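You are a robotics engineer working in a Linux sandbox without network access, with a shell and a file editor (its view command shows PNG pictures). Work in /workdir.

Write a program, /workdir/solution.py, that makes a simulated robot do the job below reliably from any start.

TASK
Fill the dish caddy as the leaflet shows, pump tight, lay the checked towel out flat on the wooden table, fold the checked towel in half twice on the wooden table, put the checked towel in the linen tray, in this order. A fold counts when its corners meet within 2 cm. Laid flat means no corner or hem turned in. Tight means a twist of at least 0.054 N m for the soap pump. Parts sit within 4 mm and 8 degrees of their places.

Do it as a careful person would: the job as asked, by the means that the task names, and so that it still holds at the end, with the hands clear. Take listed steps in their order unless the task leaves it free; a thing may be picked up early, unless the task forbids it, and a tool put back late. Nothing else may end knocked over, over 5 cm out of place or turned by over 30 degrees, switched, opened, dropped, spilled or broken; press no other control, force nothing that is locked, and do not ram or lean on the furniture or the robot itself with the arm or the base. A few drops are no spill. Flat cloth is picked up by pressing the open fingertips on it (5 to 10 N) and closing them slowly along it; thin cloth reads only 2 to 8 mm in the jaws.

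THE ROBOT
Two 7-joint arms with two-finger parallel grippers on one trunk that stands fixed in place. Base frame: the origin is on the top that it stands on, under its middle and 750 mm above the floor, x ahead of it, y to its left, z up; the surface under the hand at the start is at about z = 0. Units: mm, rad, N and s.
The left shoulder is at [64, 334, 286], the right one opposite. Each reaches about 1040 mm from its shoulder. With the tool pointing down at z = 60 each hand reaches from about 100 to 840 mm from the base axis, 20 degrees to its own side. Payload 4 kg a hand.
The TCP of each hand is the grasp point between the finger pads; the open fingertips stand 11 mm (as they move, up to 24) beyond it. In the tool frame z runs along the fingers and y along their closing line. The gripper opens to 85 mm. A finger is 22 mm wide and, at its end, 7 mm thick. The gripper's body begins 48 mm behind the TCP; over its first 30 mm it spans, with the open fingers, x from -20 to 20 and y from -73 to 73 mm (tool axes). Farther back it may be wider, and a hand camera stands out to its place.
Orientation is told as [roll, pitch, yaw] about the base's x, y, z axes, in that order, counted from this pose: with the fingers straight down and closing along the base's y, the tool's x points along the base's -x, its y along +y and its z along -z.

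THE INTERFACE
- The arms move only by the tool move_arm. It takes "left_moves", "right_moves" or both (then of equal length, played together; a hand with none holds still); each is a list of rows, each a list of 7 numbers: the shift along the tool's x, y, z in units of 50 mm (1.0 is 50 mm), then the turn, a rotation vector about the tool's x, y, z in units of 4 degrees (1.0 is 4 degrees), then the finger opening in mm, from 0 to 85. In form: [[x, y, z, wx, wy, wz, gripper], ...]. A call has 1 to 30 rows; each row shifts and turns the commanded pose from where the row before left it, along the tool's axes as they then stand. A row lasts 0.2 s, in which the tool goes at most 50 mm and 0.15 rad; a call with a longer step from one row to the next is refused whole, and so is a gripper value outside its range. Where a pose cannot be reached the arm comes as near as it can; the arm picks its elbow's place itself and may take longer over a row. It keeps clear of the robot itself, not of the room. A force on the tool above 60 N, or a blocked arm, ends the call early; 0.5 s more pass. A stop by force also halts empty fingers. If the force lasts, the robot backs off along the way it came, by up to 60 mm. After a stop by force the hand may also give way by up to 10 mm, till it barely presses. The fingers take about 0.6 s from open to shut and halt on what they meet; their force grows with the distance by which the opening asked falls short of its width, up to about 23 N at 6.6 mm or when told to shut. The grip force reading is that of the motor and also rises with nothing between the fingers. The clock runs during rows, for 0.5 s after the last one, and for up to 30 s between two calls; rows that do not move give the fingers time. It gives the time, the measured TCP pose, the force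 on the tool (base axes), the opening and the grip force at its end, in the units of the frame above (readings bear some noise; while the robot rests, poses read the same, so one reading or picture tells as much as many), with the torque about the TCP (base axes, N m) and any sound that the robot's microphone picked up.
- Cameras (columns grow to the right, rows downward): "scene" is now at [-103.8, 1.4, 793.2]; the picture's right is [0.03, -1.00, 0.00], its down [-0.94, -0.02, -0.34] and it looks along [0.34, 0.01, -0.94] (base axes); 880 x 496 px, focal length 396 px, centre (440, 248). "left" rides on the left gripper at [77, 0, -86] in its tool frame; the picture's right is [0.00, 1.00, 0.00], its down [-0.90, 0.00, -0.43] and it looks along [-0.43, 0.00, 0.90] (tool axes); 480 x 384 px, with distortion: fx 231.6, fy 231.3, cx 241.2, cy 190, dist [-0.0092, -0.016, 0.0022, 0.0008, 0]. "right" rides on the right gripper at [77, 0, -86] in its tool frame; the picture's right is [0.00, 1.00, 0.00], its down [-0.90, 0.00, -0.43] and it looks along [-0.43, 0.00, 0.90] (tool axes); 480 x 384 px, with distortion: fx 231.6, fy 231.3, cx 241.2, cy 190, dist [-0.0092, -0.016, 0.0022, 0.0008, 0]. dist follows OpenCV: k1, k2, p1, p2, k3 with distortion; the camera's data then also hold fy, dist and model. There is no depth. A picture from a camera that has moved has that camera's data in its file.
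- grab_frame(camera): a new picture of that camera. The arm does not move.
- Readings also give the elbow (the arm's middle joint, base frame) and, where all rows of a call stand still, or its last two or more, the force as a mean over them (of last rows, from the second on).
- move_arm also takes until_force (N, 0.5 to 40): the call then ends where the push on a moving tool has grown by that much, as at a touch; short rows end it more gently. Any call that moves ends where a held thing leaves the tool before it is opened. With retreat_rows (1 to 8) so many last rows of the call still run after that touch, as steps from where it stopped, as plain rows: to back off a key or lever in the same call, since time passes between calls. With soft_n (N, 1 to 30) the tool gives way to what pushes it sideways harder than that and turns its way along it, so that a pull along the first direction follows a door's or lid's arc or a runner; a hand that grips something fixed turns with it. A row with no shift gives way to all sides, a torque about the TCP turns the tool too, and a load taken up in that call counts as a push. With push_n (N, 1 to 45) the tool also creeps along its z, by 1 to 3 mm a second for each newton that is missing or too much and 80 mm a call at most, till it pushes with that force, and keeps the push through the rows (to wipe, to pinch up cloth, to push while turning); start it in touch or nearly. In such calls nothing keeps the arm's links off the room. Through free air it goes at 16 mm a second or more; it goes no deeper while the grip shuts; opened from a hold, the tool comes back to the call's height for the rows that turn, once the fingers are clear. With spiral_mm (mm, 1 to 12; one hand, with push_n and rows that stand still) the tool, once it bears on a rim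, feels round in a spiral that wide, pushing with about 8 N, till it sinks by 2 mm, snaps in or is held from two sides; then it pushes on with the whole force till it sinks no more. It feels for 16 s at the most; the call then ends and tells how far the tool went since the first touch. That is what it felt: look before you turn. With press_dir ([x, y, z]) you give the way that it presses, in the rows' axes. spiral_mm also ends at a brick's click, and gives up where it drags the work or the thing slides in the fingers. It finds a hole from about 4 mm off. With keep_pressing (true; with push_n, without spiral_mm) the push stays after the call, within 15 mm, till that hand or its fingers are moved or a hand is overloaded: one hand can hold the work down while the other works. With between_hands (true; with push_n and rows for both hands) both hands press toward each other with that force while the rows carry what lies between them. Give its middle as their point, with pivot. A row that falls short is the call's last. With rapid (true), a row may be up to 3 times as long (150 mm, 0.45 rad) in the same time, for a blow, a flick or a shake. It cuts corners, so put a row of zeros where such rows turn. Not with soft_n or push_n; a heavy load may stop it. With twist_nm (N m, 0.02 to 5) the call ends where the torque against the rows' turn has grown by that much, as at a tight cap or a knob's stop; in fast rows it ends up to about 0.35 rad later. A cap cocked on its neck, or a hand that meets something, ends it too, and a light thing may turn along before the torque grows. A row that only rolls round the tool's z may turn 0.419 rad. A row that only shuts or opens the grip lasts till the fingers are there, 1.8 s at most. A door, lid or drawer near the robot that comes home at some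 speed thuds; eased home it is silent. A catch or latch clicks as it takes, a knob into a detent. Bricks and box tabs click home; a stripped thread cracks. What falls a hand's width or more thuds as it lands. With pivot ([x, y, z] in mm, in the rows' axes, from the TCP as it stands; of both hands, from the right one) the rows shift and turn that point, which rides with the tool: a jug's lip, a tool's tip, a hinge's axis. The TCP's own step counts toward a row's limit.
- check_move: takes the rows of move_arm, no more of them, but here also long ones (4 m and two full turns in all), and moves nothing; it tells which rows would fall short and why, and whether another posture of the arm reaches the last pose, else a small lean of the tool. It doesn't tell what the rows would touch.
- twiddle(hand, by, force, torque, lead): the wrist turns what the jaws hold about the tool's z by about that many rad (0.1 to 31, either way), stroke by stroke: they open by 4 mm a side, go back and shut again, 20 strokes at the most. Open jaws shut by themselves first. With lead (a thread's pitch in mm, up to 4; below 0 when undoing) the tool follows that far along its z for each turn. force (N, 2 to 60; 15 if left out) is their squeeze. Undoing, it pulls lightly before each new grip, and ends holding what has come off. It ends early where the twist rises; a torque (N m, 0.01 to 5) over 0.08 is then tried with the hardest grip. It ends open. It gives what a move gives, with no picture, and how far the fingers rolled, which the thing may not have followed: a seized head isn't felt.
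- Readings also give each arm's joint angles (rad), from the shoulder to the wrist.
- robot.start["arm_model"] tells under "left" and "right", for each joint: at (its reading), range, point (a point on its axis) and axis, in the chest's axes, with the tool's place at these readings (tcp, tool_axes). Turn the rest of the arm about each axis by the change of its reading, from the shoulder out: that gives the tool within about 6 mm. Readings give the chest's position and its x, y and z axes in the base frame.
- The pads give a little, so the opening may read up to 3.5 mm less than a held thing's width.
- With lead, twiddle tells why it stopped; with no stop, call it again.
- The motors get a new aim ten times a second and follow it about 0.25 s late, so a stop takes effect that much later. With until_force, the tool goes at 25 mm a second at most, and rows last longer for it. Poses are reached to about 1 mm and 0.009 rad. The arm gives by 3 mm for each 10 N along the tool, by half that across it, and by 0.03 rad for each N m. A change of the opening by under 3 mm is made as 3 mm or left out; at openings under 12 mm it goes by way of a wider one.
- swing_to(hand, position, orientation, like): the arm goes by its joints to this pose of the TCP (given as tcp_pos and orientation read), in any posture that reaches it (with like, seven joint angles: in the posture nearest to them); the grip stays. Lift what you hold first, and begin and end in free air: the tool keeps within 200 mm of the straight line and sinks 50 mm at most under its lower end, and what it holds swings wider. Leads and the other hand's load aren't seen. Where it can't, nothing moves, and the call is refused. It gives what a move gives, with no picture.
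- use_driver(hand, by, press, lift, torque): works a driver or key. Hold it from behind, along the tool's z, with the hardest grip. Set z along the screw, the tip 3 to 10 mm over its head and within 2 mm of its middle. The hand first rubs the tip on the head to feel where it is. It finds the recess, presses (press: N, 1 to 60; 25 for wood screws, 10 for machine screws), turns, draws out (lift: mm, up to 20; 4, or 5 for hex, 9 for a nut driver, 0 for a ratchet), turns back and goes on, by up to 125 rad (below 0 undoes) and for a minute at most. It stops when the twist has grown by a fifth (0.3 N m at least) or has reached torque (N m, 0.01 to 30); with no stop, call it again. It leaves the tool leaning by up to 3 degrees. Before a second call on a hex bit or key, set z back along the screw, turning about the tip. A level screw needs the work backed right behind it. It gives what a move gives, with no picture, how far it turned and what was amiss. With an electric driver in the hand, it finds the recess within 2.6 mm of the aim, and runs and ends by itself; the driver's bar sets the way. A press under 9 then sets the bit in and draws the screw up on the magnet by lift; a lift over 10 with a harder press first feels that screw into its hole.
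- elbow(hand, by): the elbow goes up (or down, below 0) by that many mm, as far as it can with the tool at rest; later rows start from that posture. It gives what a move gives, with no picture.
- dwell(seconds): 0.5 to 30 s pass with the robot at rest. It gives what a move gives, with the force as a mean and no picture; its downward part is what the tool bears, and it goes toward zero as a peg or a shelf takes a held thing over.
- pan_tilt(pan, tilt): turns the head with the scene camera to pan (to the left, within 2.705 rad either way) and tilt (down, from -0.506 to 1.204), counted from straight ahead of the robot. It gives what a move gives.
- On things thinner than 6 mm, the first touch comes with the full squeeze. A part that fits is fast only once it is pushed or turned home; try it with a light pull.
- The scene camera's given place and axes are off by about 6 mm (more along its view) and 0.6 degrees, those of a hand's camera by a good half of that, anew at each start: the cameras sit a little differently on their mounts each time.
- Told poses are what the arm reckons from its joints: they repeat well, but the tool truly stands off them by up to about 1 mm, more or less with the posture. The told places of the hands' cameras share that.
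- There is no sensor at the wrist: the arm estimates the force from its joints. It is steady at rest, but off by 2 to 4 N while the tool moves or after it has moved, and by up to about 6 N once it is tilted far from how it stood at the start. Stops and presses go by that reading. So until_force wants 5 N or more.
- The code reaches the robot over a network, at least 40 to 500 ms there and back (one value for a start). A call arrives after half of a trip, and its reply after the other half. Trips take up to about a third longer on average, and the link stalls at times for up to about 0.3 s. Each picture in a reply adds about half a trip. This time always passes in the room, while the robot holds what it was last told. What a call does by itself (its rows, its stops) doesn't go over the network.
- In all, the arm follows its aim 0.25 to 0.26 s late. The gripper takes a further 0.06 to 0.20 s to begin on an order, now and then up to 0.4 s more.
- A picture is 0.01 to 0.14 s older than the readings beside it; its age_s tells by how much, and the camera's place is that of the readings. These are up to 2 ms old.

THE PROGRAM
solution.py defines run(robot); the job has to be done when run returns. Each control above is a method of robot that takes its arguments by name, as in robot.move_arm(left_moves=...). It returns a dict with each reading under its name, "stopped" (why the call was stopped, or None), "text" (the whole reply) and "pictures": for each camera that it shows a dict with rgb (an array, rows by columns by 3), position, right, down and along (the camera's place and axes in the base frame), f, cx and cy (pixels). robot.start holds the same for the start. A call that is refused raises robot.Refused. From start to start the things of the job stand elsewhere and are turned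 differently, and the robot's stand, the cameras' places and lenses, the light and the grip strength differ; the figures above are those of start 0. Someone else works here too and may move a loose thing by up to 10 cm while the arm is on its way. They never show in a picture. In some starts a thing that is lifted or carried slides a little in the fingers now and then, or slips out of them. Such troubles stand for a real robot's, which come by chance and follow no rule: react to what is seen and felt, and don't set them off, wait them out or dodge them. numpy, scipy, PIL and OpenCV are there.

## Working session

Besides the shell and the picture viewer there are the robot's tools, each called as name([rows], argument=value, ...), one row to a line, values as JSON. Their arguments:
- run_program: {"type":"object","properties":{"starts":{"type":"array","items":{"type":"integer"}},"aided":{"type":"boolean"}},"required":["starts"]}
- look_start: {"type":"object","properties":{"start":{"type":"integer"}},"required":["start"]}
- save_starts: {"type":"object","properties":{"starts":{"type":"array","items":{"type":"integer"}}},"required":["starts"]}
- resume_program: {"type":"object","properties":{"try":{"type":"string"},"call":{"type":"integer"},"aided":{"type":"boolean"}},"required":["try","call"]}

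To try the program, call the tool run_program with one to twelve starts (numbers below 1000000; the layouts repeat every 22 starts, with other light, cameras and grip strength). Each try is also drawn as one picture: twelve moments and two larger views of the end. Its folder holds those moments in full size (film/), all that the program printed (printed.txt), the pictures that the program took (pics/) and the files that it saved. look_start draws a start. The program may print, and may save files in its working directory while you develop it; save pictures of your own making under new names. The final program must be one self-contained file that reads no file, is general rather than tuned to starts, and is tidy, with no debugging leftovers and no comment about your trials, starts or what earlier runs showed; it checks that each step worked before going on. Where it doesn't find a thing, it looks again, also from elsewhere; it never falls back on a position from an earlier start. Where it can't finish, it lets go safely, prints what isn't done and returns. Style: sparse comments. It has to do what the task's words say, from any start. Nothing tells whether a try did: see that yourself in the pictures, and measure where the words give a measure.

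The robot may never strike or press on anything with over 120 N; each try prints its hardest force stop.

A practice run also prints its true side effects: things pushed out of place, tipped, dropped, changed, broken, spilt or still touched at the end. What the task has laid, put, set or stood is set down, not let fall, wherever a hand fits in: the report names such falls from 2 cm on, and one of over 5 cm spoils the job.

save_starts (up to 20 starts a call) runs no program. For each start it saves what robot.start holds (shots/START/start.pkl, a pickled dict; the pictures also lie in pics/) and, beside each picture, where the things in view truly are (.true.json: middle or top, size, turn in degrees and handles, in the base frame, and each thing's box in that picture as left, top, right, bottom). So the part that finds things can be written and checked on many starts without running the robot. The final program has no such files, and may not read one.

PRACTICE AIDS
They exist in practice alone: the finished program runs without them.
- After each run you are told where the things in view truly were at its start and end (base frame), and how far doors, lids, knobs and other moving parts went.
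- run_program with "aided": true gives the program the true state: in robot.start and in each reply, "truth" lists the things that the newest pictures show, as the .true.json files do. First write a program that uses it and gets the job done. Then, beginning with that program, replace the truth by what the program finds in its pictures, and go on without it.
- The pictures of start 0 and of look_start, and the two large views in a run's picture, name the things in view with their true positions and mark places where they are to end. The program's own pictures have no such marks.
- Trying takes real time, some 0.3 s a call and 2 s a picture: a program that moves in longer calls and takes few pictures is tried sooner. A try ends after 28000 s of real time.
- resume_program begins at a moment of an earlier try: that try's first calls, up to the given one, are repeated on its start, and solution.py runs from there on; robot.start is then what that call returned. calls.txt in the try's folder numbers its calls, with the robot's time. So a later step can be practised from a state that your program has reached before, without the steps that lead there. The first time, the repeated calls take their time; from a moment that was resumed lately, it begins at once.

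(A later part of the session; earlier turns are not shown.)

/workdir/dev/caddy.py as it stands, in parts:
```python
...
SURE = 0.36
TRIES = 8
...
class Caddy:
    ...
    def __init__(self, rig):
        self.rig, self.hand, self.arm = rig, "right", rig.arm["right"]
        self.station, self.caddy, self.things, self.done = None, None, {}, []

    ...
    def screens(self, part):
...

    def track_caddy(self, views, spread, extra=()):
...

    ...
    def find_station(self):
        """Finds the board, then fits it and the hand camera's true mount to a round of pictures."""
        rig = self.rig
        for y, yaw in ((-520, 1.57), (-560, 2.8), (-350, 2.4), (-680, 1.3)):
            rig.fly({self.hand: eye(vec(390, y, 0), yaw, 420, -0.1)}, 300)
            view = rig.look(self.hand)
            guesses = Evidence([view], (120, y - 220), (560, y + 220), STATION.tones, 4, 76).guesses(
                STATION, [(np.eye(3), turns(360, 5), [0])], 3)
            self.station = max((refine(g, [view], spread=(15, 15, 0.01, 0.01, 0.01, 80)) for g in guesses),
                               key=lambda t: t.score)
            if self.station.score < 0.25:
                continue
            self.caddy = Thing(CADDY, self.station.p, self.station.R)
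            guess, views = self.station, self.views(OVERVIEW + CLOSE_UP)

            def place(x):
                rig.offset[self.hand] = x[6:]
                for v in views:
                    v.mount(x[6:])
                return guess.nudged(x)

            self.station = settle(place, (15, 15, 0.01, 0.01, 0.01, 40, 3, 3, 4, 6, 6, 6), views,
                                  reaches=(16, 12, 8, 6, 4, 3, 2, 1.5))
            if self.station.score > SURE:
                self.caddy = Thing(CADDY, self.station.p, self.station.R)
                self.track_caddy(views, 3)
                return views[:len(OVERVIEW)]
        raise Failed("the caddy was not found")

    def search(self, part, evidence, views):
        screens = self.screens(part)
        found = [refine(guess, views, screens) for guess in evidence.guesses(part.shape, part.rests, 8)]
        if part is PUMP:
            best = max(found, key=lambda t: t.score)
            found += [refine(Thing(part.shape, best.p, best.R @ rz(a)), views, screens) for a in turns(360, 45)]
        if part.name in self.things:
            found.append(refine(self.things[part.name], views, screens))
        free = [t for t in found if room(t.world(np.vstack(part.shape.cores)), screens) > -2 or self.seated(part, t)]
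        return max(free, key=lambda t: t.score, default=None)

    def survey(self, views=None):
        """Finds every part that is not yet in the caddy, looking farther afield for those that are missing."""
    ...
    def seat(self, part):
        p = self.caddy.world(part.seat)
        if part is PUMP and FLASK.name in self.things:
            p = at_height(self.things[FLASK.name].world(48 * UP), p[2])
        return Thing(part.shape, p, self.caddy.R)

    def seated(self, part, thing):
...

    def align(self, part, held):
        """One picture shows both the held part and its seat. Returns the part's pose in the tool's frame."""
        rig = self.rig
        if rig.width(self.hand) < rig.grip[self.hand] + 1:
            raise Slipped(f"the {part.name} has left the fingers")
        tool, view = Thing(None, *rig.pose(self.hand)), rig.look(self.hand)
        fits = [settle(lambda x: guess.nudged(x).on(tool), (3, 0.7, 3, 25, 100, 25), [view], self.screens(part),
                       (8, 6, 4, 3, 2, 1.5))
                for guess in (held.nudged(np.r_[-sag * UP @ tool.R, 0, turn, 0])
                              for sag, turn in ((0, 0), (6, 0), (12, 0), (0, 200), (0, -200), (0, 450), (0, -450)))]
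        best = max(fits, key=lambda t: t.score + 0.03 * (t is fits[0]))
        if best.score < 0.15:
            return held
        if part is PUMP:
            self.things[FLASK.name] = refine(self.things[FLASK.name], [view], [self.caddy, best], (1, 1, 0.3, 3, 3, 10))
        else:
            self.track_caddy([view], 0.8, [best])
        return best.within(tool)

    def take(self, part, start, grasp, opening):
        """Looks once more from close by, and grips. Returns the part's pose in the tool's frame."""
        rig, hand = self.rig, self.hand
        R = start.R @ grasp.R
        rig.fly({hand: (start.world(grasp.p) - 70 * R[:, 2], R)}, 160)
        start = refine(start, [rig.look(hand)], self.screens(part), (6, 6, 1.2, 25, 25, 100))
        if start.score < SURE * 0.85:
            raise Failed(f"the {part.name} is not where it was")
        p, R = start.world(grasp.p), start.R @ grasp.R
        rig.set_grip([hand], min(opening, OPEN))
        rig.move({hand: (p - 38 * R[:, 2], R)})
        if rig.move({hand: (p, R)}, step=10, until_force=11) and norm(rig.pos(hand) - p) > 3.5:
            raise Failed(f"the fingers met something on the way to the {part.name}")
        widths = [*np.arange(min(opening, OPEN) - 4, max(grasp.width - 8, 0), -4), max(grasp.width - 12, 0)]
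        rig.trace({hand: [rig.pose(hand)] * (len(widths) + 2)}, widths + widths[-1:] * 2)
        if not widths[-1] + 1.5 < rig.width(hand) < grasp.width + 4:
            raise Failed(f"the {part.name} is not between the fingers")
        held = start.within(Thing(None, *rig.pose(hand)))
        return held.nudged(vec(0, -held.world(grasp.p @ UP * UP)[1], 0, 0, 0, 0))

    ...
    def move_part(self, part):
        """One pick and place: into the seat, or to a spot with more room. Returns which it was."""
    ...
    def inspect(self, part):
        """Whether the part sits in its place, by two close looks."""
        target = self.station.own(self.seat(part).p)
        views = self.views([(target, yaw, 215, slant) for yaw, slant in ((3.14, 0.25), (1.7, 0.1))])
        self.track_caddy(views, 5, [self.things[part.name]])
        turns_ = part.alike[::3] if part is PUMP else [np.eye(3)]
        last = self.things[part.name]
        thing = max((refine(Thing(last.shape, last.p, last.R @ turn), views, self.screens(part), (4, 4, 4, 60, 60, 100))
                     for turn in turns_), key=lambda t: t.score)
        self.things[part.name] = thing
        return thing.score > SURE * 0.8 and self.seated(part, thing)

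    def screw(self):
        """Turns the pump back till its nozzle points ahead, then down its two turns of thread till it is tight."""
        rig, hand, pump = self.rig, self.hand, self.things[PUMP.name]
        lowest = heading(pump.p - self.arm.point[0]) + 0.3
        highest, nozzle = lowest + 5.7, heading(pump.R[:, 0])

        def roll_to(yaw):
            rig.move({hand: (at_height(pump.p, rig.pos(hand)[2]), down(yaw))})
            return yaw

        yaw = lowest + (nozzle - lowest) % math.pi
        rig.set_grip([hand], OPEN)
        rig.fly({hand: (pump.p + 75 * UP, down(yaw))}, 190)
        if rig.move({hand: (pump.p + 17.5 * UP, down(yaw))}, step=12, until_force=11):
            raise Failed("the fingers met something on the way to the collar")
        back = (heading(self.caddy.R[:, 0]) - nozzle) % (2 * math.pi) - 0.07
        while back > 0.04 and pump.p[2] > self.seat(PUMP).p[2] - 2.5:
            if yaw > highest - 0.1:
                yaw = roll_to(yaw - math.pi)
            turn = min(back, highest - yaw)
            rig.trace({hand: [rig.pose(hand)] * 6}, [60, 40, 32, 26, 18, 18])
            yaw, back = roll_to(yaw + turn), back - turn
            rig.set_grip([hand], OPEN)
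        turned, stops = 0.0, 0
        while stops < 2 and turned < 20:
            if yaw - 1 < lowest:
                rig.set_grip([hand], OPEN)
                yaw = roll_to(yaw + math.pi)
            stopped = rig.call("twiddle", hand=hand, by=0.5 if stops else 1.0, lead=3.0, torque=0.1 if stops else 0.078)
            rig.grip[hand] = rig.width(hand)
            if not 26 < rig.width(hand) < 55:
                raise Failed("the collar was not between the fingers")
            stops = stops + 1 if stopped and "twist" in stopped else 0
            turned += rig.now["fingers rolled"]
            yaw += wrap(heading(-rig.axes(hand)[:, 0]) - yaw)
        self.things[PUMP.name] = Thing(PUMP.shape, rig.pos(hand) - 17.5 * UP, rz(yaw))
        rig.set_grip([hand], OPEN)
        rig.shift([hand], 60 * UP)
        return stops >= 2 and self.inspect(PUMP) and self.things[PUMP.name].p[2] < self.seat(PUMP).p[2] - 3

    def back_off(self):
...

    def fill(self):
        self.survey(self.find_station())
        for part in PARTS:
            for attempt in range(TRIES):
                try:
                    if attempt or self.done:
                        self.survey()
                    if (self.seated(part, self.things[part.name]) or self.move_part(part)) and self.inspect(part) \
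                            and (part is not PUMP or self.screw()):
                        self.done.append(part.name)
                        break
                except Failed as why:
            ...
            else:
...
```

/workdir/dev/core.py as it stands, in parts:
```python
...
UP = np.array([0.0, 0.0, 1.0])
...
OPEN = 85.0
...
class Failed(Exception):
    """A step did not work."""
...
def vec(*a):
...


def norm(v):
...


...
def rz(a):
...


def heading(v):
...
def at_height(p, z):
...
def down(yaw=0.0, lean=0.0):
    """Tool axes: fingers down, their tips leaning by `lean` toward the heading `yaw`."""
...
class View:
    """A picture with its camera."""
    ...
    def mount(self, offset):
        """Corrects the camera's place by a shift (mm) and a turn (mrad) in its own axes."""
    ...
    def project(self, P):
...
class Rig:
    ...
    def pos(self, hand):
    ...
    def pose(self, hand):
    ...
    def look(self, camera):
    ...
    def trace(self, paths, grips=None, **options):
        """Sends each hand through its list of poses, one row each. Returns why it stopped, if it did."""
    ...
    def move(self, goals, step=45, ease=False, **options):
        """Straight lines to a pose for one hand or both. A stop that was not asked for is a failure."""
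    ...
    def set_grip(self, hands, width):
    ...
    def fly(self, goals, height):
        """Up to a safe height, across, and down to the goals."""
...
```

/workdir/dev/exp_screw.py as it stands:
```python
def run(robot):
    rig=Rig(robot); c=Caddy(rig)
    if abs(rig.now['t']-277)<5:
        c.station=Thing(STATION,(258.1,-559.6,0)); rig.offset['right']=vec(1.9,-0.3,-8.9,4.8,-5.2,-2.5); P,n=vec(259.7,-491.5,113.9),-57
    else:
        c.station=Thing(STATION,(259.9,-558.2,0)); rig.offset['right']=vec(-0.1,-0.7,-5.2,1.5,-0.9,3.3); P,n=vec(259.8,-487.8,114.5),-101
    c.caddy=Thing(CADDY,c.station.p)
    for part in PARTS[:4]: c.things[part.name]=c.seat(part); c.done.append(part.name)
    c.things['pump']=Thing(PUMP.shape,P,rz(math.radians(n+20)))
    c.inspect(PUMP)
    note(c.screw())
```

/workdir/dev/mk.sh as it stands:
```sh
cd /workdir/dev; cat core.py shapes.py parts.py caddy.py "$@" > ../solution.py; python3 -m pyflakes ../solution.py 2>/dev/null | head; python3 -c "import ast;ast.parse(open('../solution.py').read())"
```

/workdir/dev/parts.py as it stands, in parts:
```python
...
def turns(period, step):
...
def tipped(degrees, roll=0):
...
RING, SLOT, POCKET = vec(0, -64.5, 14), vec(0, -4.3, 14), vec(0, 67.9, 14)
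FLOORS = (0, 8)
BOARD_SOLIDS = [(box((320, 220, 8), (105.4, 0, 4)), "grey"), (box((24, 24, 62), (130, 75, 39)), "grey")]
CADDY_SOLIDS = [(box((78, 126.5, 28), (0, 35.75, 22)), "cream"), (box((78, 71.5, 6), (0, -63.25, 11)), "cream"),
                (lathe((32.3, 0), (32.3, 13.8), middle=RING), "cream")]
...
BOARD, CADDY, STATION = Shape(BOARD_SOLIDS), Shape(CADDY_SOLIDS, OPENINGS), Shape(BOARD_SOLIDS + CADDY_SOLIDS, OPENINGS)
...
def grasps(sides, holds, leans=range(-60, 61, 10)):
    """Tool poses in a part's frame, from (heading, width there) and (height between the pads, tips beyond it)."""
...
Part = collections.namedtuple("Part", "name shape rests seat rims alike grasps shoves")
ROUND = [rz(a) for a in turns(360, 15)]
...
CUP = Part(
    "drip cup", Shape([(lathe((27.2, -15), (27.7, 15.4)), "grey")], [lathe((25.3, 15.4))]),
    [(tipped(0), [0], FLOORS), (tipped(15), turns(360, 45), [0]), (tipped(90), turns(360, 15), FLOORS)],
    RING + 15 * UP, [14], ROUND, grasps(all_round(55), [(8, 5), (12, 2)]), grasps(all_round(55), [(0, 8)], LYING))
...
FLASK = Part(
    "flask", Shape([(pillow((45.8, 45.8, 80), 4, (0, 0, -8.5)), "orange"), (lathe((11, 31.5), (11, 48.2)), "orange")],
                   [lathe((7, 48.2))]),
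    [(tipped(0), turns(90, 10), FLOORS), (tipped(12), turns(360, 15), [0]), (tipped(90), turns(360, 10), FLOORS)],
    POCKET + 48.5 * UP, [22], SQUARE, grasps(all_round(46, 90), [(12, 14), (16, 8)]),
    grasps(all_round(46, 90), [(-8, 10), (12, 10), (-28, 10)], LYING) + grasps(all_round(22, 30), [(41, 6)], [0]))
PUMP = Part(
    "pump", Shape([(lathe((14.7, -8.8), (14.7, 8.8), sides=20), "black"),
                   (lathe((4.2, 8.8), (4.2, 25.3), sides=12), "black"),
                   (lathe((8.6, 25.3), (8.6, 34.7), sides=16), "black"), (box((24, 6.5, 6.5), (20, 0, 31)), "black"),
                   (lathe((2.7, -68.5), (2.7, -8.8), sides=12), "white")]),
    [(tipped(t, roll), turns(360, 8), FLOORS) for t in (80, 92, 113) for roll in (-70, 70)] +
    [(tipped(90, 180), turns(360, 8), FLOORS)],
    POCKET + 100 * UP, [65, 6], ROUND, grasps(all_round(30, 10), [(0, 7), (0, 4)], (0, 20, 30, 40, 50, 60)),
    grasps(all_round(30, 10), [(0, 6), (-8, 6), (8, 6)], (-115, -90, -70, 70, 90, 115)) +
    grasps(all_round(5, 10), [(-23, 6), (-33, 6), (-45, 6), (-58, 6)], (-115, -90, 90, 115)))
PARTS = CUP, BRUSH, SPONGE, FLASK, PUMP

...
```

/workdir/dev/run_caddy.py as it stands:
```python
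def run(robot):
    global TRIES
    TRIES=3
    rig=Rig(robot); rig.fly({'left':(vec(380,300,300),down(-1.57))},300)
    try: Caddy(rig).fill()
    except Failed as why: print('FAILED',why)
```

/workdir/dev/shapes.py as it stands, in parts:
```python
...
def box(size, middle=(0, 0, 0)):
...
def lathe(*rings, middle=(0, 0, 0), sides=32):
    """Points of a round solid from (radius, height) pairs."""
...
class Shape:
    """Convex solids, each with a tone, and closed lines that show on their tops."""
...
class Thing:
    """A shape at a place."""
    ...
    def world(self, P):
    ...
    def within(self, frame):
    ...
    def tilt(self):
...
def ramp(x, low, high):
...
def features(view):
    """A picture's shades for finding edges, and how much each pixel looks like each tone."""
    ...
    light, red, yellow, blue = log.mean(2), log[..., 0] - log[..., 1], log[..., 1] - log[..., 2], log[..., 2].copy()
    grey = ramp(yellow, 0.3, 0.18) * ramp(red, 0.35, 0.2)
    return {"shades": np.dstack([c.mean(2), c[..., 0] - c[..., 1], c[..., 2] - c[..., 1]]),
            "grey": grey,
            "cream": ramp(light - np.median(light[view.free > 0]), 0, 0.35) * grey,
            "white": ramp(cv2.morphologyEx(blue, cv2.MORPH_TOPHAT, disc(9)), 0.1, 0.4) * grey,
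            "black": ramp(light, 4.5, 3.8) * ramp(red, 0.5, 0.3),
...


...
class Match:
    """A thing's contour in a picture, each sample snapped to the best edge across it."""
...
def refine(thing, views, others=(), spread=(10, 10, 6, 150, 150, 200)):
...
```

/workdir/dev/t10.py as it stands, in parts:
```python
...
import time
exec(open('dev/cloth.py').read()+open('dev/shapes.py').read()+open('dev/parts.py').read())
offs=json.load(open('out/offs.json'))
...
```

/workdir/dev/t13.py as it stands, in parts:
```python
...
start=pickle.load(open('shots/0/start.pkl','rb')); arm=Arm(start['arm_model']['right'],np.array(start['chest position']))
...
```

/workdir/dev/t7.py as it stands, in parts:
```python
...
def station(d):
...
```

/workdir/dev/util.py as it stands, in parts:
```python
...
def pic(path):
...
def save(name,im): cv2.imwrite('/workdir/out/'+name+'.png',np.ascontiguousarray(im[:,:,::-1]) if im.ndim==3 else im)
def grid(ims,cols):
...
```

View /workdir/out/a.png

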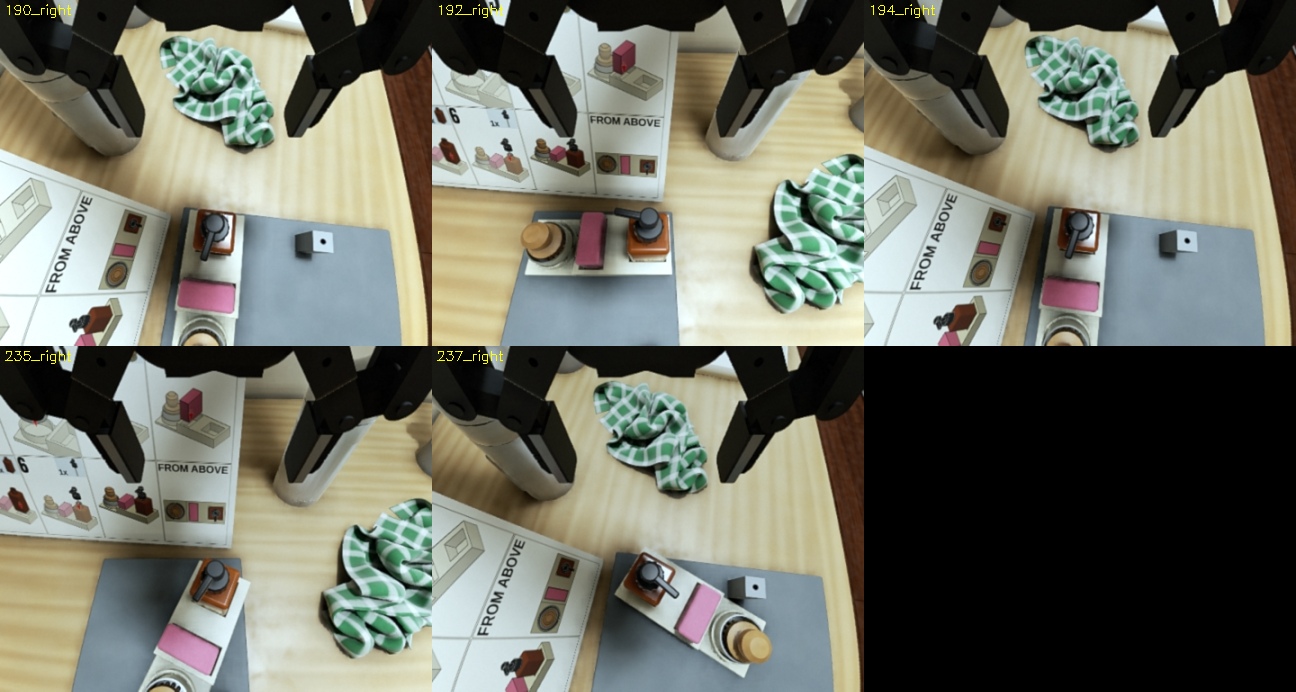

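```bash
cd /workdir; cat > dev/t16.py <<'E'
from util import *
for f in ('core','shapes','parts','caddy'): exec(open(f'dev/{f}.py').read())
cases=[('019_start1',[-2,-1],vec(1.9,-0.3,-8.9,4.8,-5.2,-2.5),(258.1,-559.6,0),(259.7,-491.5,113.9),-57),
('019_start19',[-2,-1],vec(-0.1,-0.7,-5.2,1.5,-0.9,3.3),(259.9,-558.2,0),(259.8,-487.8,114.5),-101),
('025_start19',[1,2],vec(-0.1,-0.7,-5.2,1.5,-0.9,3.3),(259.9,-558.2,0),(259.8,-487.8,114.5),-101)]
ims=[]
for run,idx,off,st,P,n in cases:
    fs=sorted(glob.glob(f'runs/{run}/pics/*_right.png')); vs=[View(pic(fs[i])) for i in idx]
    for v in vs: v.mount(off)
    cad=Thing(CADDY,st); flask=Thing(FLASK.shape,at_height(P,62.5))
    res=[refine(Thing(PUMP.shape,P,rz(a)),vs,[cad,flask],(3,3,4,40,40,150)) for a in turns(360,15)]
    res.sort(key=lambda t:-t.score)
    print(run,n,[(round(t.score,2),round(math.degrees(heading(t.R[:,0]))),t.p.round(1).tolist()) for t in res[:2]],[(round(t.score,2),round(math.degrees(heading(t.R[:,0])))) for t in res[2:8]])
    t=res[0]
    for v in vs:
        uv=v.project(t.world(20*UP)); s=4; M=np.array([[s,0,160-s*uv[0]],[0,s,160-s*uv[1]]])
        im=cv2.warpAffine(v.rgb,M,(320,320),flags=cv2.INTER_CUBIC)
        m=Match(t,v,2,[cad,flask])
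        for u in m.uv: cv2.circle(im,tuple((M@np.r_[u,1]).astype(int)),1,(0,255,0),-1)
        ims.append(im); ims.append(cv2.warpAffine(np.dstack([features(v)['black']*255]*3).astype(np.uint8),M,(320,320)))
save('a',grid(ims,4))
E
OMP_NUM_THREADS=1 python3 dev/t16.py
```

```text
019_start1 -57 [(0.31, -57, [259.6, -491.4, 113.6]), (0.24, -104, [259.6, -491.4, 113.8])] [(0.24, -74), (0.23, -90), (0.22, -118), (0.21, -44), (0.2, -137), (0.2, -167)]
019_start19 -101 [(0.37, -102, [259.9, -487.7, 114.3]), (0.27, -118, [259.9, -487.6, 114.4])] [(0.25, -90), (0.24, -58), (0.23, -78), (0.23, -133), (0.23, -166), (0.22, -47)]
025_start19 -101 [(0.34, -102, [259.9, -487.8, 115.0]), (0.26, -121, [259.8, -487.7, 114.7])] [(0.22, -89), (0.21, -165), (0.21, -74), (0.21, -59), (0.2, -136), (0.2, -179)]
```

View /workdir/out/a.png

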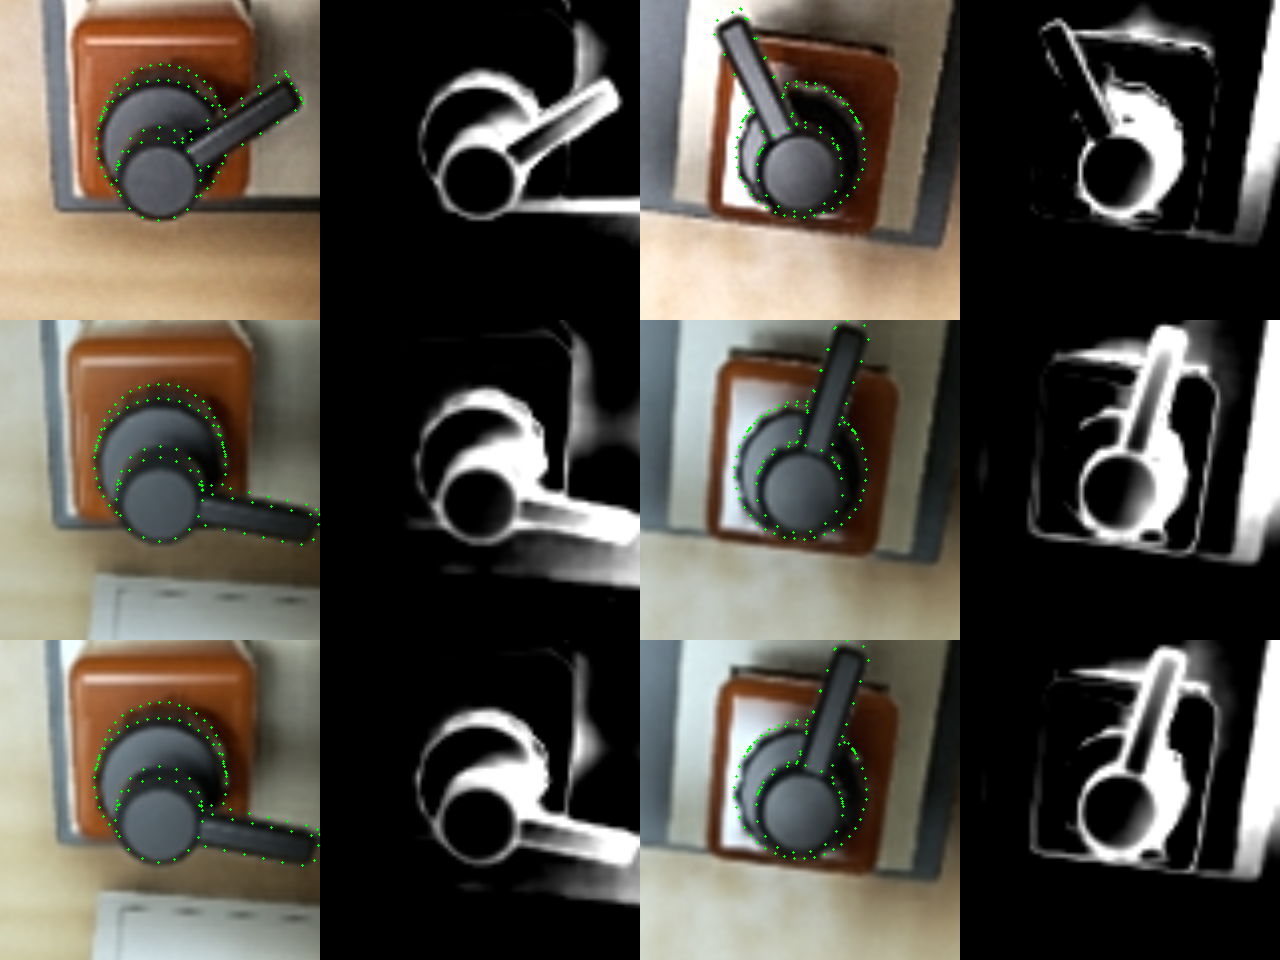

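```bash
cd /workdir; python3 - <<'E'
s=open('dev/shapes.py').read()
s=s.replace('''    grey = ramp(yellow, 0.3, 0.18) * ramp(red, 0.35, 0.2)
''','''    grey, usual = ramp(yellow, 0.3, 0.18) * ramp(red, 0.35, 0.2), np.median(light[view.free > 0])
''').replace('''            "cream": ramp(light - np.median(light[view.free > 0]), 0, 0.35) * grey,
''','''            "cream": ramp(light - usual, 0, 0.35) * grey,
            "slate": ramp(light - usual, 0.15, -0.25) * grey,
''')
open('dev/shapes.py','w').write(s)
s=open('dev/parts.py').read()
old=s[s.index('PUMP = Part('):s.index("    [(tipped(t, roll), turns(360, 8)")]
s=s.replace(old,'''PUMP_TOP = [lathe((14.7, -8.8), (14.7, 8.8), sides=20), lathe((4.2, 8.8), (4.2, 25.3), sides=12),
            lathe((8.6, 25.3), (8.6, 34.7), sides=16), box((24, 6, 6), (20, 0, 31))]
STANDING_PUMP = Shape([(solid, "slate") for solid in PUMP_TOP])
PUMP = Part(
    "pump", Shape([*((solid, "black") for solid in PUMP_TOP), (lathe((2.7, -68.5), (2.7, -8.8), sides=12), "white")]),
''')
open('dev/parts.py','w').write(s)
s=open('dev/caddy.py').read()
old=s[s.index("        turns_ = part.alike"):s.index("    def screw(self)")]
s=s.replace(old,'''        last = self.things[part.name]
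        guesses = [Thing(STANDING_PUMP, last.p, rz(a)) for a in turns(360, 12)] if part is PUMP else [last]
        thing = max((refine(guess, views, self.screens(part), (4, 4, 4, 50, 50, 120)) for guess in guesses),
                    key=lambda t: t.score)
        self.things[part.name] = Thing(part.shape, thing.p, thing.R)
        return thing.score > SURE * 0.8 and self.seated(part, thing)

''')
old=s[s.index("    def screw(self)"):s.index("        turned, stops = 0.0, 0")]
s=s.replace(old,'''    def screw(self):
        """Sets the pump on with its nozzle ahead, and turns it down its two turns of thread till it is tight."""
        rig, hand, pump = self.rig, self.hand, self.things[PUMP.name]
        lowest, ahead = heading(pump.p - self.arm.point[0]) + 0.3, heading(self.caddy.R[:, 0]) - 0.07
        yaw, end = min(((lowest + (heading(pump.R[:, 0]) + a - lowest) % (2 * math.pi), ahead + a) for a in (0, math.pi)),
                       key=lambda ends: abs(ends[0] - ends[1]) + 10 * (ends[0] > lowest + 5.7))

        def go(z, angle, **options):
            return rig.move({hand: (at_height(pump.p, z), down(angle))}, **options)

        level = pump.p[2] + 17.5
        rig.set_grip([hand], OPEN)
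        rig.fly({hand: (at_height(pump.p, level + 60), down(yaw))}, 190)
        if go(level, yaw, step=12, until_force=11):
            raise Failed("the fingers met something on the way to the collar")
        if abs(end - yaw) > 0.06 and pump.p[2] > self.seat(PUMP).p[2] - 2:
            rig.trace({hand: [rig.pose(hand)] * 6}, [60, 40, 32, 26, 18, 18])
            go(level + 10, yaw, step=3)
            rig.look(hand)
            go(level + 10, end)
            go(level - 1, end, step=2, until_force=6)
            rig.look(hand)
            yaw = end
''')
s=s.replace('''                yaw = roll_to(yaw + math.pi)
''','''                yaw += math.pi
                go(rig.pos(hand)[2], yaw)
''')
old=s[s.index("                    if attempt or self.done:"):s.index("                        self.done.append")]
s=s.replace(old,'''                    placed = part.name in self.things and self.seated(part, self.things[part.name]) and self.inspect(part)
                    if not placed:
                        if attempt or self.done:
                            self.survey()
                        placed = (self.seated(part, self.things[part.name]) or self.move_part(part)) and self.inspect(part)
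                    if placed and (part is not PUMP or self.screw()):
''')
open('dev/caddy.py','w').write(s)
E
sh dev/mk.sh dbg.py exp_screw.py
```

```text
(no output)
```

resume_program(try="019_start19", call=159, aided=true)

```text
start 19: the program crashed; ended at 381 s after 34 calls; force stops 0; side effects: none; picture: runs/026_start19/film.png
truly, at the start (base frame, mm): drip cup middle [522.0, -608.0, 23.0], turned -4.0 degrees; palm brush middle [443.0, -554.0, 41.0], turned -73.0 degrees; dish sponge middle [421.0, -676.0, 33.0], turned 145.0 degrees; soap flask middle [435.0, -387.0, 23.0], turned 18.0 degrees; soap pump middle [360.0, -456.0, 12.0], turned 174.0 degrees; checked towel middle [243.0, -218.0, 19.0], its own corners [[282.0, -324.0, 1.0], [339.0, -228.0, 6.0], [109.0, -164.0, 1.0], [119.0, -182.0, 2.0]], 24% lying open; wooden table top [165.0, -230.0, 0.0], turned -90.0 degrees; towel tray top [370.0, 95.0, 4.0], turned 81.0 degrees; caddy board middle [365.0, -560.0, 35.0], turned 90.0 degrees; dish caddy middle [260.0, -560.0, 22.0], turned 90.0 degrees; linen tray middle [370.0, 95.0, 14.0], turned 81.0 degrees; caddy leaflet middle [77.0, -668.0, 133.0], turned 86.0 degrees
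truly, at the end (base frame, mm): drip cup middle [384.0, -542.0, 29.0], turned 64.0 degrees; palm brush middle [384.0, -545.0, 51.0], turned -8.0 degrees; dish sponge middle [326.0, -520.0, 40.0], turned 157.0 degrees; soap flask middle [261.0, -491.0, 63.0], turned 159.0 degrees; soap pump middle [269.0, -495.0, 90.0], turned 64.0 degrees; checked towel middle [243.0, -218.0, 19.0], its own corners [[282.0, -324.0, 1.0], [339.0, -228.0, 6.0], [109.0, -164.0, 1.0], [119.0, -182.0, 2.0]], 24% lying open; wooden table top [165.0, -230.0, 0.0], turned -90.0 degrees; towel tray top [370.0, 95.0, 4.0], turned 81.0 degrees; dish caddy middle [324.0, -517.0, 22.0], turned 158.0 degrees; caddy board middle [365.0, -560.0, 35.0], turned 90.0 degrees; caddy leaflet middle [77.0, -668.0, 133.0], turned 86.0 degrees; linen tray middle [370.0, 95.0, 14.0], turned 81.0 degrees
Traceback (most recent call last):
  File "solution.py", line 1160, in run
    note(c.screw())
         ~~~~~~~^^
  File "solution.py", line 1087, in screw
    raise Failed("the collar was not between the fingers")
<run_path>.Failed: the collar was not between the fingers
```

```bash
cd /workdir; cat runs/026_start19/log.txt;  python3 dev/mont.py last 'pics/*_right.png' 1 0 3 0.9
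```

```text
inspect #4 pump True [ 259.9 -487.6  114.8] t1 s0.00 [0.  2.7 0.8] yaw -103 caddy [ 259.9 -558.2    0. ] 0.0
  tw 0.995 2 [ 260.2 -488.4  141. ] None
  tw 0.367 2 [ 260.5 -488.8  141. ] the twist at the wrist rose to the torque asked for
runs/026_start19 4
```

View /workdir/out/a.png

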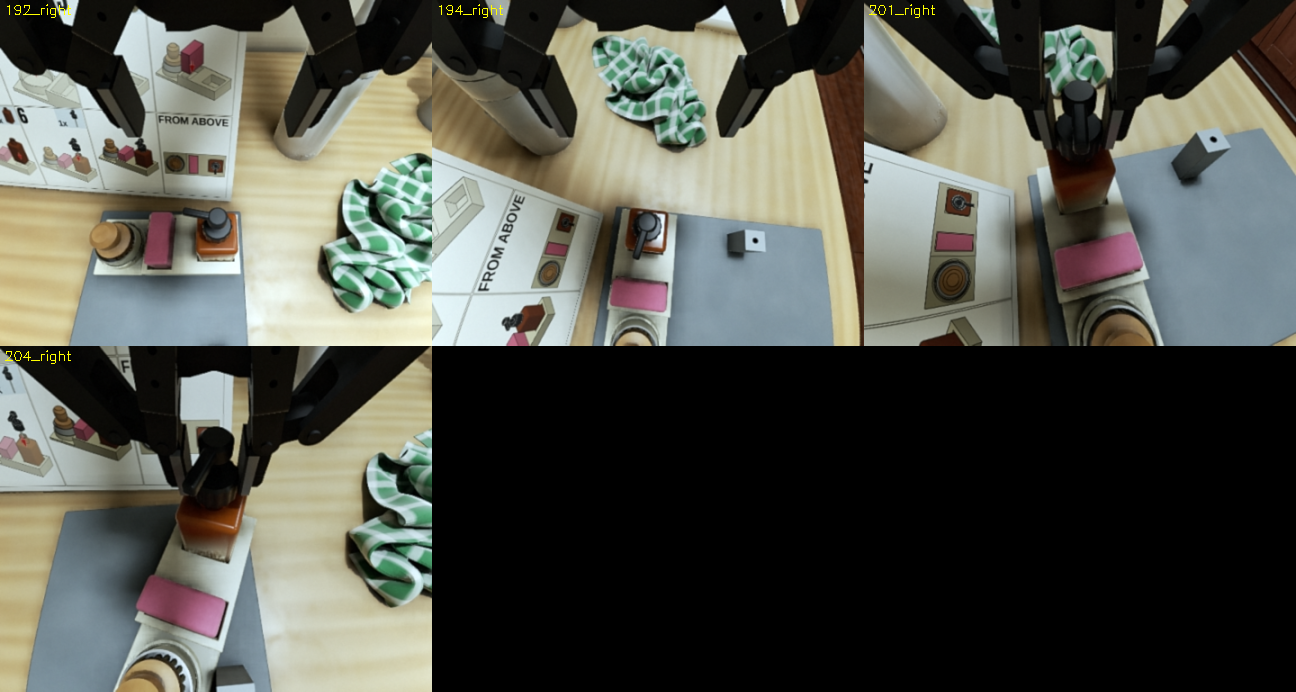

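```bash
cd /workdir; python3 - <<'E'
s=open('dev/parts.py').read()
s=s.replace('''BOARD_SOLIDS = [(box((320, 220, 8), (105.4, 0, 4)), "grey"), (box((24, 24, 62), (130, 75, 39)), "grey")]
''','''HOLE = vec(130, 75, 70)
BOARD_SOLIDS = [(box((320, 220, 8), (105.4, 0, 4)), "grey"), (box((24, 24, 62), HOLE - 31 * UP), "grey")]
POST = Shape(BOARD_SOLIDS[1:], [lathe((3.4, 0), middle=HOLE, sides=12)], spacing=2)
''')
s=s.replace('''    POCKET + 100 * UP, [65, 6], ROUND, grasps(''','''    POCKET + 100 * UP, [65, 6], [rz(-0.07)], grasps(''')
s=s.replace('''PARTS = CUP,''','''# A lying pump is first stood in the post on the board, to be taken from above.
PARKED_PUMP = PUMP._replace(seat=HOLE + 8.8 * UP, rims=[60], alike=ROUND)
PARTS = CUP,''')
open('dev/parts.py','w').write(s)
E
cat > dev/t16.py <<'E'
from util import *
for f in ('core','shapes','parts','caddy'): exec(open(f'dev/{f}.py').read())
ims=[]
for run,idx,off,st in [('026_start19',[1,2,3],vec(-0.1,-0.7,-5.2,1.5,-0.9,3.3),(259.9,-558.2,0)),('020_start1',[1,2,3],vec(1.9,-0.3,-8.9,4.8,-5.2,-2.5),(258.1,-559.6,0))]:
    fs=sorted(glob.glob(f'runs/{run}/pics/*_right.png')); vs=[View(pic(fs[i])) for i in idx]
    for v in vs:
        v.mount(off)
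        t=refine(Thing(POST,st),[v],[],(1,1,.3,3,3,3)); print(t.p,t.score)
        uv=v.project(t.world(HOLE)); s=7; M=np.array([[s,0,210-s*uv[0]],[0,s,210-s*uv[1]]])
        im=cv2.warpAffine(v.rgb,M,(420,420),flags=cv2.INTER_CUBIC)
        for u in Match(t,v,2).uv: cv2.circle(im,tuple((M@np.r_[u,1]).astype(int)),1,(0,255,0),-1)
        ims.append(im)
save('a',grid(ims,3))
E
OMP_NUM_THREADS=1 python3 dev/t16.py; cat dev/t13.py
```

```text
[ 259.9 -558.2    0. ] 0.0
[ 2.60340628e+02 -5.58266105e+02  1.71075103e-02] 0.6182607763514362
[ 2.60109935e+02 -5.58096480e+02  1.81809299e-02] 0.4188056647441399
[ 2.58783977e+02 -5.59806320e+02  1.62280050e-02] 0.6501970764291005
[ 2.58834148e+02 -5.59786368e+02  2.37279886e-02] 0.7054643833323112
[ 2.58866576e+02 -5.59845184e+02  3.55264623e-02] 0.6314035190513722
from t10 import *
res={**pickle.load(open('out/resa.pkl','rb')),**pickle.load(open('out/resb.pkl','rb'))}
start=pickle.load(open('shots/0/start.pkl','rb')); arm=Arm(start['arm_model']['right'],np.array(start['chest position']))
for i in eval(sys.argv[1]):
    vs,t,st,x=setup(i); th={p.name:Thing(p.shape,*res[i,n]) for n,p in NAMES.items()}; line=str(i); t0=time.time()
    for part in PARTS:
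        others=[Thing(q,st.p,st.R) for q in (SURROUNDINGS,BOARD,CADDY)]+[v for k,v in th.items() if k is not part.name]; seat=Thing(part.shape,st.world(part.seat),st.R)
        try:
            (s,g,o,e),direct=plan_part(arm,part,th[part.name],seat,st,others); R=s.R@g.R; S=e.R@g.R
            line+=f' | {"" if direct else "SHOVE"} {g.width},{g.rank} {o-g.width} t{math.degrees(math.acos(-R[2,2])):.0f}/{math.degrees(math.acos(-S[2,2])):.0f} h{math.degrees(heading(-S[:,2])):.0f}'
        except Failed: line+=' | NONE'
        th[part.name]=seat
    print(line,round(time.time()-t0),flush=True)
```

View /workdir/out/a.png

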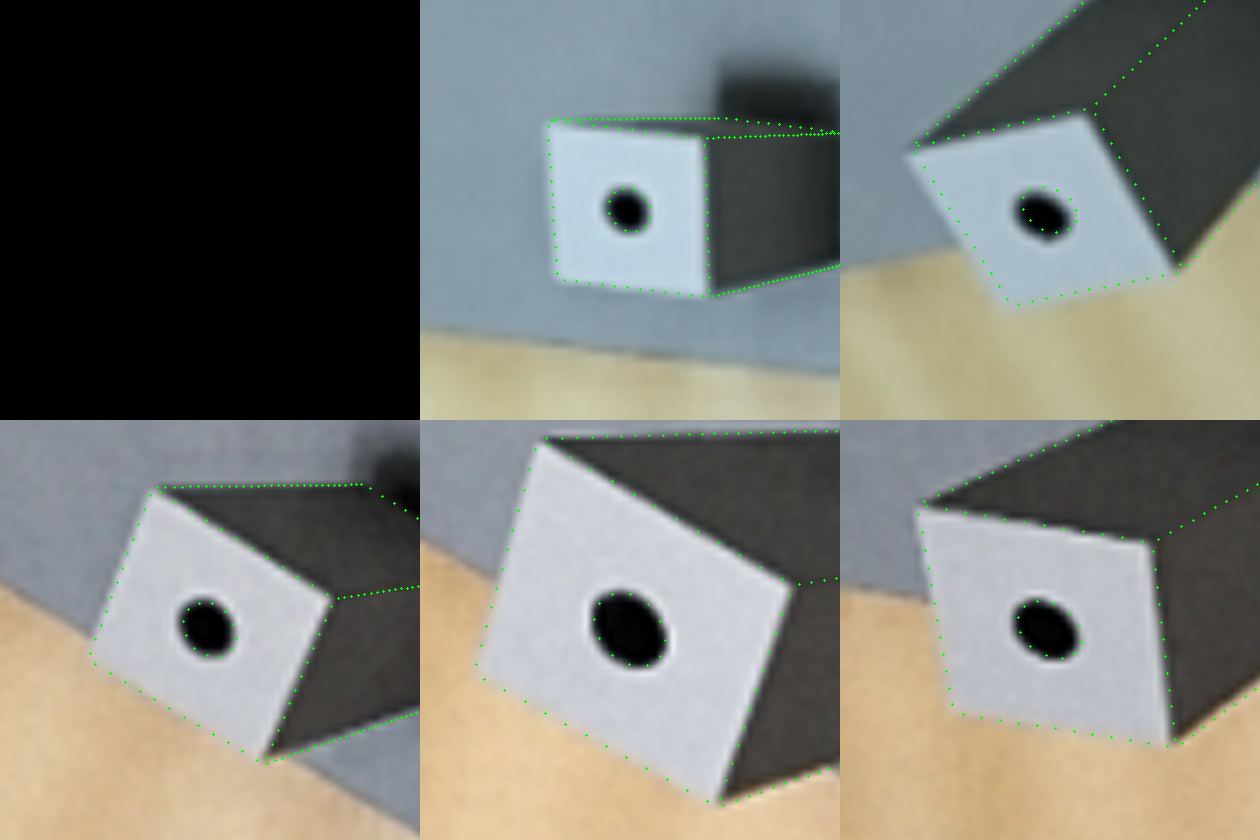

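```bash
cd /workdir; python3 - <<'E'
s=open('dev/parts.py').read()
s=s.replace("lathe((3.4, 0), middle=HOLE","lathe((3.5, 0), middle=HOLE")
open('dev/parts.py','w').write(s)
s=open('dev/caddy.py').read()
def rep(a,b):
    global s
    assert s.count(a)==1,(a,s.count(a))
    s=s.replace(a,b)
rep("self.station, self.caddy, self.things, self.done = None, None, {}, []","self.station, self.caddy, self.post, self.things, self.done = None, None, None, {}, []")
rep('''                self.caddy = Thing(CADDY, self.station.p, self.station.R)
                self.track''','''                self.caddy, self.post = (Thing(shape, self.station.p, self.station.R) for shape in (CADDY, POST))
                self.track''')
rep('''        p = self.caddy.world(part.seat)
''','''        base = self.post if part is PARKED_PUMP else self.caddy
        p = base.world(part.seat)
''')
rep("        return Thing(part.shape, p, self.caddy.R)","        return Thing(part.shape, p, base.R)")
rep('''        if part is PUMP:
            return norm(off[:2]) < 5''','''        if part.name == PUMP.name:
            return norm(off[:2]) < 5''')
rep('''        else:
            self.track_caddy([view], 0.8, [best])''','''        elif part is PARKED_PUMP:
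            self.post = refine(self.post, [view], [best], (0.8, 0.8, 0.3, 0.1, 0.1, 0.1))
        else:
            self.track_caddy([view], 0.8, [best])''')
rep("held = start.within(Thing(None, *rig.pose(hand)))","held = Thing(part.shape, start.p, start.R).within(Thing(None, *rig.pose(hand)))")
rep('''        last = self.things[part.name]
        guesses = [Thing(STANDING_PUMP, last.p, rz(a)) for a in turns(360, 12)] if part is PUMP else [last]
        thing = max((refine(guess, views, self.screens(part), (4, 4, 4, 50, 50, 120)) for guess in guesses),
                    key=lambda t: t.score)
        self.things[part.name] = Thing(part.shape, thing.p, thing.R)
''','''        guesses = [self.things[part.name]]
        if part.name == PUMP.name:
            guesses = [Thing(STANDING_PUMP, guesses[0].p, rz(a)) for a in turns(360, 12)]
        thing = self.things[part.name] = max((refine(guess, views, self.screens(part), (4, 4, 4, 50, 50, 120))
                                              for guess in guesses), key=lambda t: t.score)
''')
old=s[s.index("    def screw(self)"):s.index("        turned, stops = 0.0, 0")]
rep(old,'''    def screw(self):
        """Turns the pump down by its collar, the nozzle between the fingers, till it is tight."""
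        rig, hand, pump = self.rig, self.hand, self.things[PUMP.name]
        lowest = heading(pump.p - self.arm.point[0]) + 0.3
        yaw = lowest + 5.7 - (lowest + 5.7 - heading(pump.R[:, 0])) % math.pi
        rig.fly({hand: (pump.p + 75 * UP, down(yaw))}, 190)
        if rig.move({hand: (pump.p + 17.5 * UP, down(yaw))}, step=12, until_force=11):
            raise Failed("the fingers met something on the way to the collar")
''')
rep('''                yaw += math.pi
                go(rig.pos(hand)[2], yaw)
''','''                yaw += math.pi
                rig.move({hand: (at_height(pump.p, rig.pos(hand)[2]), down(yaw))})
''')
rep("        self.things[PUMP.name] = Thing(PUMP.shape, rig.pos(hand) - 17.5 * UP, rz(yaw))\n","        self.things[PUMP.name] = Thing(pump.shape, rig.pos(hand) - 17.5 * UP, pump.R)\n")
old=s[s.index("    def fill(self)"):]
rep(old,'''    def put(self, part):
        """One attempt at a part. Returns whether it then sits in its place."""
        def there(stage):
            return part.name in self.things and self.seated(stage, self.things[part.name]) and self.inspect(stage)

        if not there(part):
            if not (part is PUMP and there(PARKED_PUMP)):
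                self.survey()
                if part is PUMP and self.things[part.name].tilt() > 0.3:
                    if not (self.move_part(PARKED_PUMP) and there(PARKED_PUMP)):
                        return False
            if not ((self.seated(part, self.things[part.name]) or self.move_part(part)) and self.inspect(part)):
                return False
        return part is not PUMP or self.screw()

    def fill(self):
        self.survey(self.find_station())
        for part in PARTS:
            for _ in range(TRIES):
                try:
                    if self.put(part):
                        self.done.append(part.name)
                        break
                except Failed as why:
                    print(f"{part.name}: {why}")
                    self.back_off()
            else:
                raise Failed(f"the {part.name} could not be put in its place")
''')
open('dev/caddy.py','w').write(s)
E
sed -i 's/for part in PARTS:/for part in PARTS[:4]+(PARKED_PUMP,):/' dev/t13.py; OMP_NUM_THREADS=1 python3 dev/t13.py 'range(0,11)' > out/p1.txt & OMP_NUM_THREADS=1 python3 dev/t13.py 'range(11,22)' > out/p2.txt; wait; cat out/p1.txt out/p2.txt | awk -F'|' '{print substr($1,1,3), $NF}'
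```

```text
0   SHOVE 5,0 18 t10/10 h-50 5
1    30,1 18 t40/50 h5 4
2    30,1 18 t40/50 h5 3
3   SHOVE 5,2 18 t1/0 h130 4
4   SHOVE 5,0 18 t0/0 h-50 4
5    30,1 18 t34/50 h-95 4
6   SHOVE 30,0 18 t9/8 h130 4
7    30,1 18 t54/60 h-85 4
8   SHOVE 5,3 18 t25/25 h-137 5
9    30,1 18 t41/50 h-85 3
10   SHOVE 5,0 9 t2/2 h-50 4
11   SHOVE 30,2 18 t12/12 h-50 5
12    30,1 18 t41/50 h-85 4
13   SHOVE 30,0 9 t12/12 h-50 3
14   SHOVE 30,2 18 t1/1 h-50 3
15    30,0 9 t42/50 h-95 4
16   SHOVE 30,0 18 t11/10 h130 4
17    30,1 18 t40/50 h-85 4
18   SHOVE 30,0 18 t0/0 h130 4
19    30,1 18 t40/50 h-85 4
20   SHOVE 30,0 18 t12/12 h-50 4
21    30,1 18 t31/60 h-85 4
```

```bash
cd /workdir; sh dev/mk.sh dbg.py run_caddy.py; cat > dev/lg.sh <<'E'
# short view of logs: lg.sh runprefix
for d in /workdir/runs/$1*; do echo "== $d"; grep -v -e '^align' -e '^found' -e '^station' $d/log.txt | sed -e 's/ caddy \[.*//' -e 's/ held .*//' -e 's/^lower \([-0-9.]*\).*/L\1/' -e 's/the twist at the wrist rose to the torque asked for/TW/' -e 's/^inspect \(#[0-9]*\) \(.*\) True.* s\([0-9.]*\) \(\[.*\]\)/ok \2 s\3 \4/' -e 's/^took \(#[0-9]*\) /\1 /' | tr -s ' ' | tr '\n' ';' | sed 's/;#/\n#/g'; echo; done
E
```

```text
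(no output)
```

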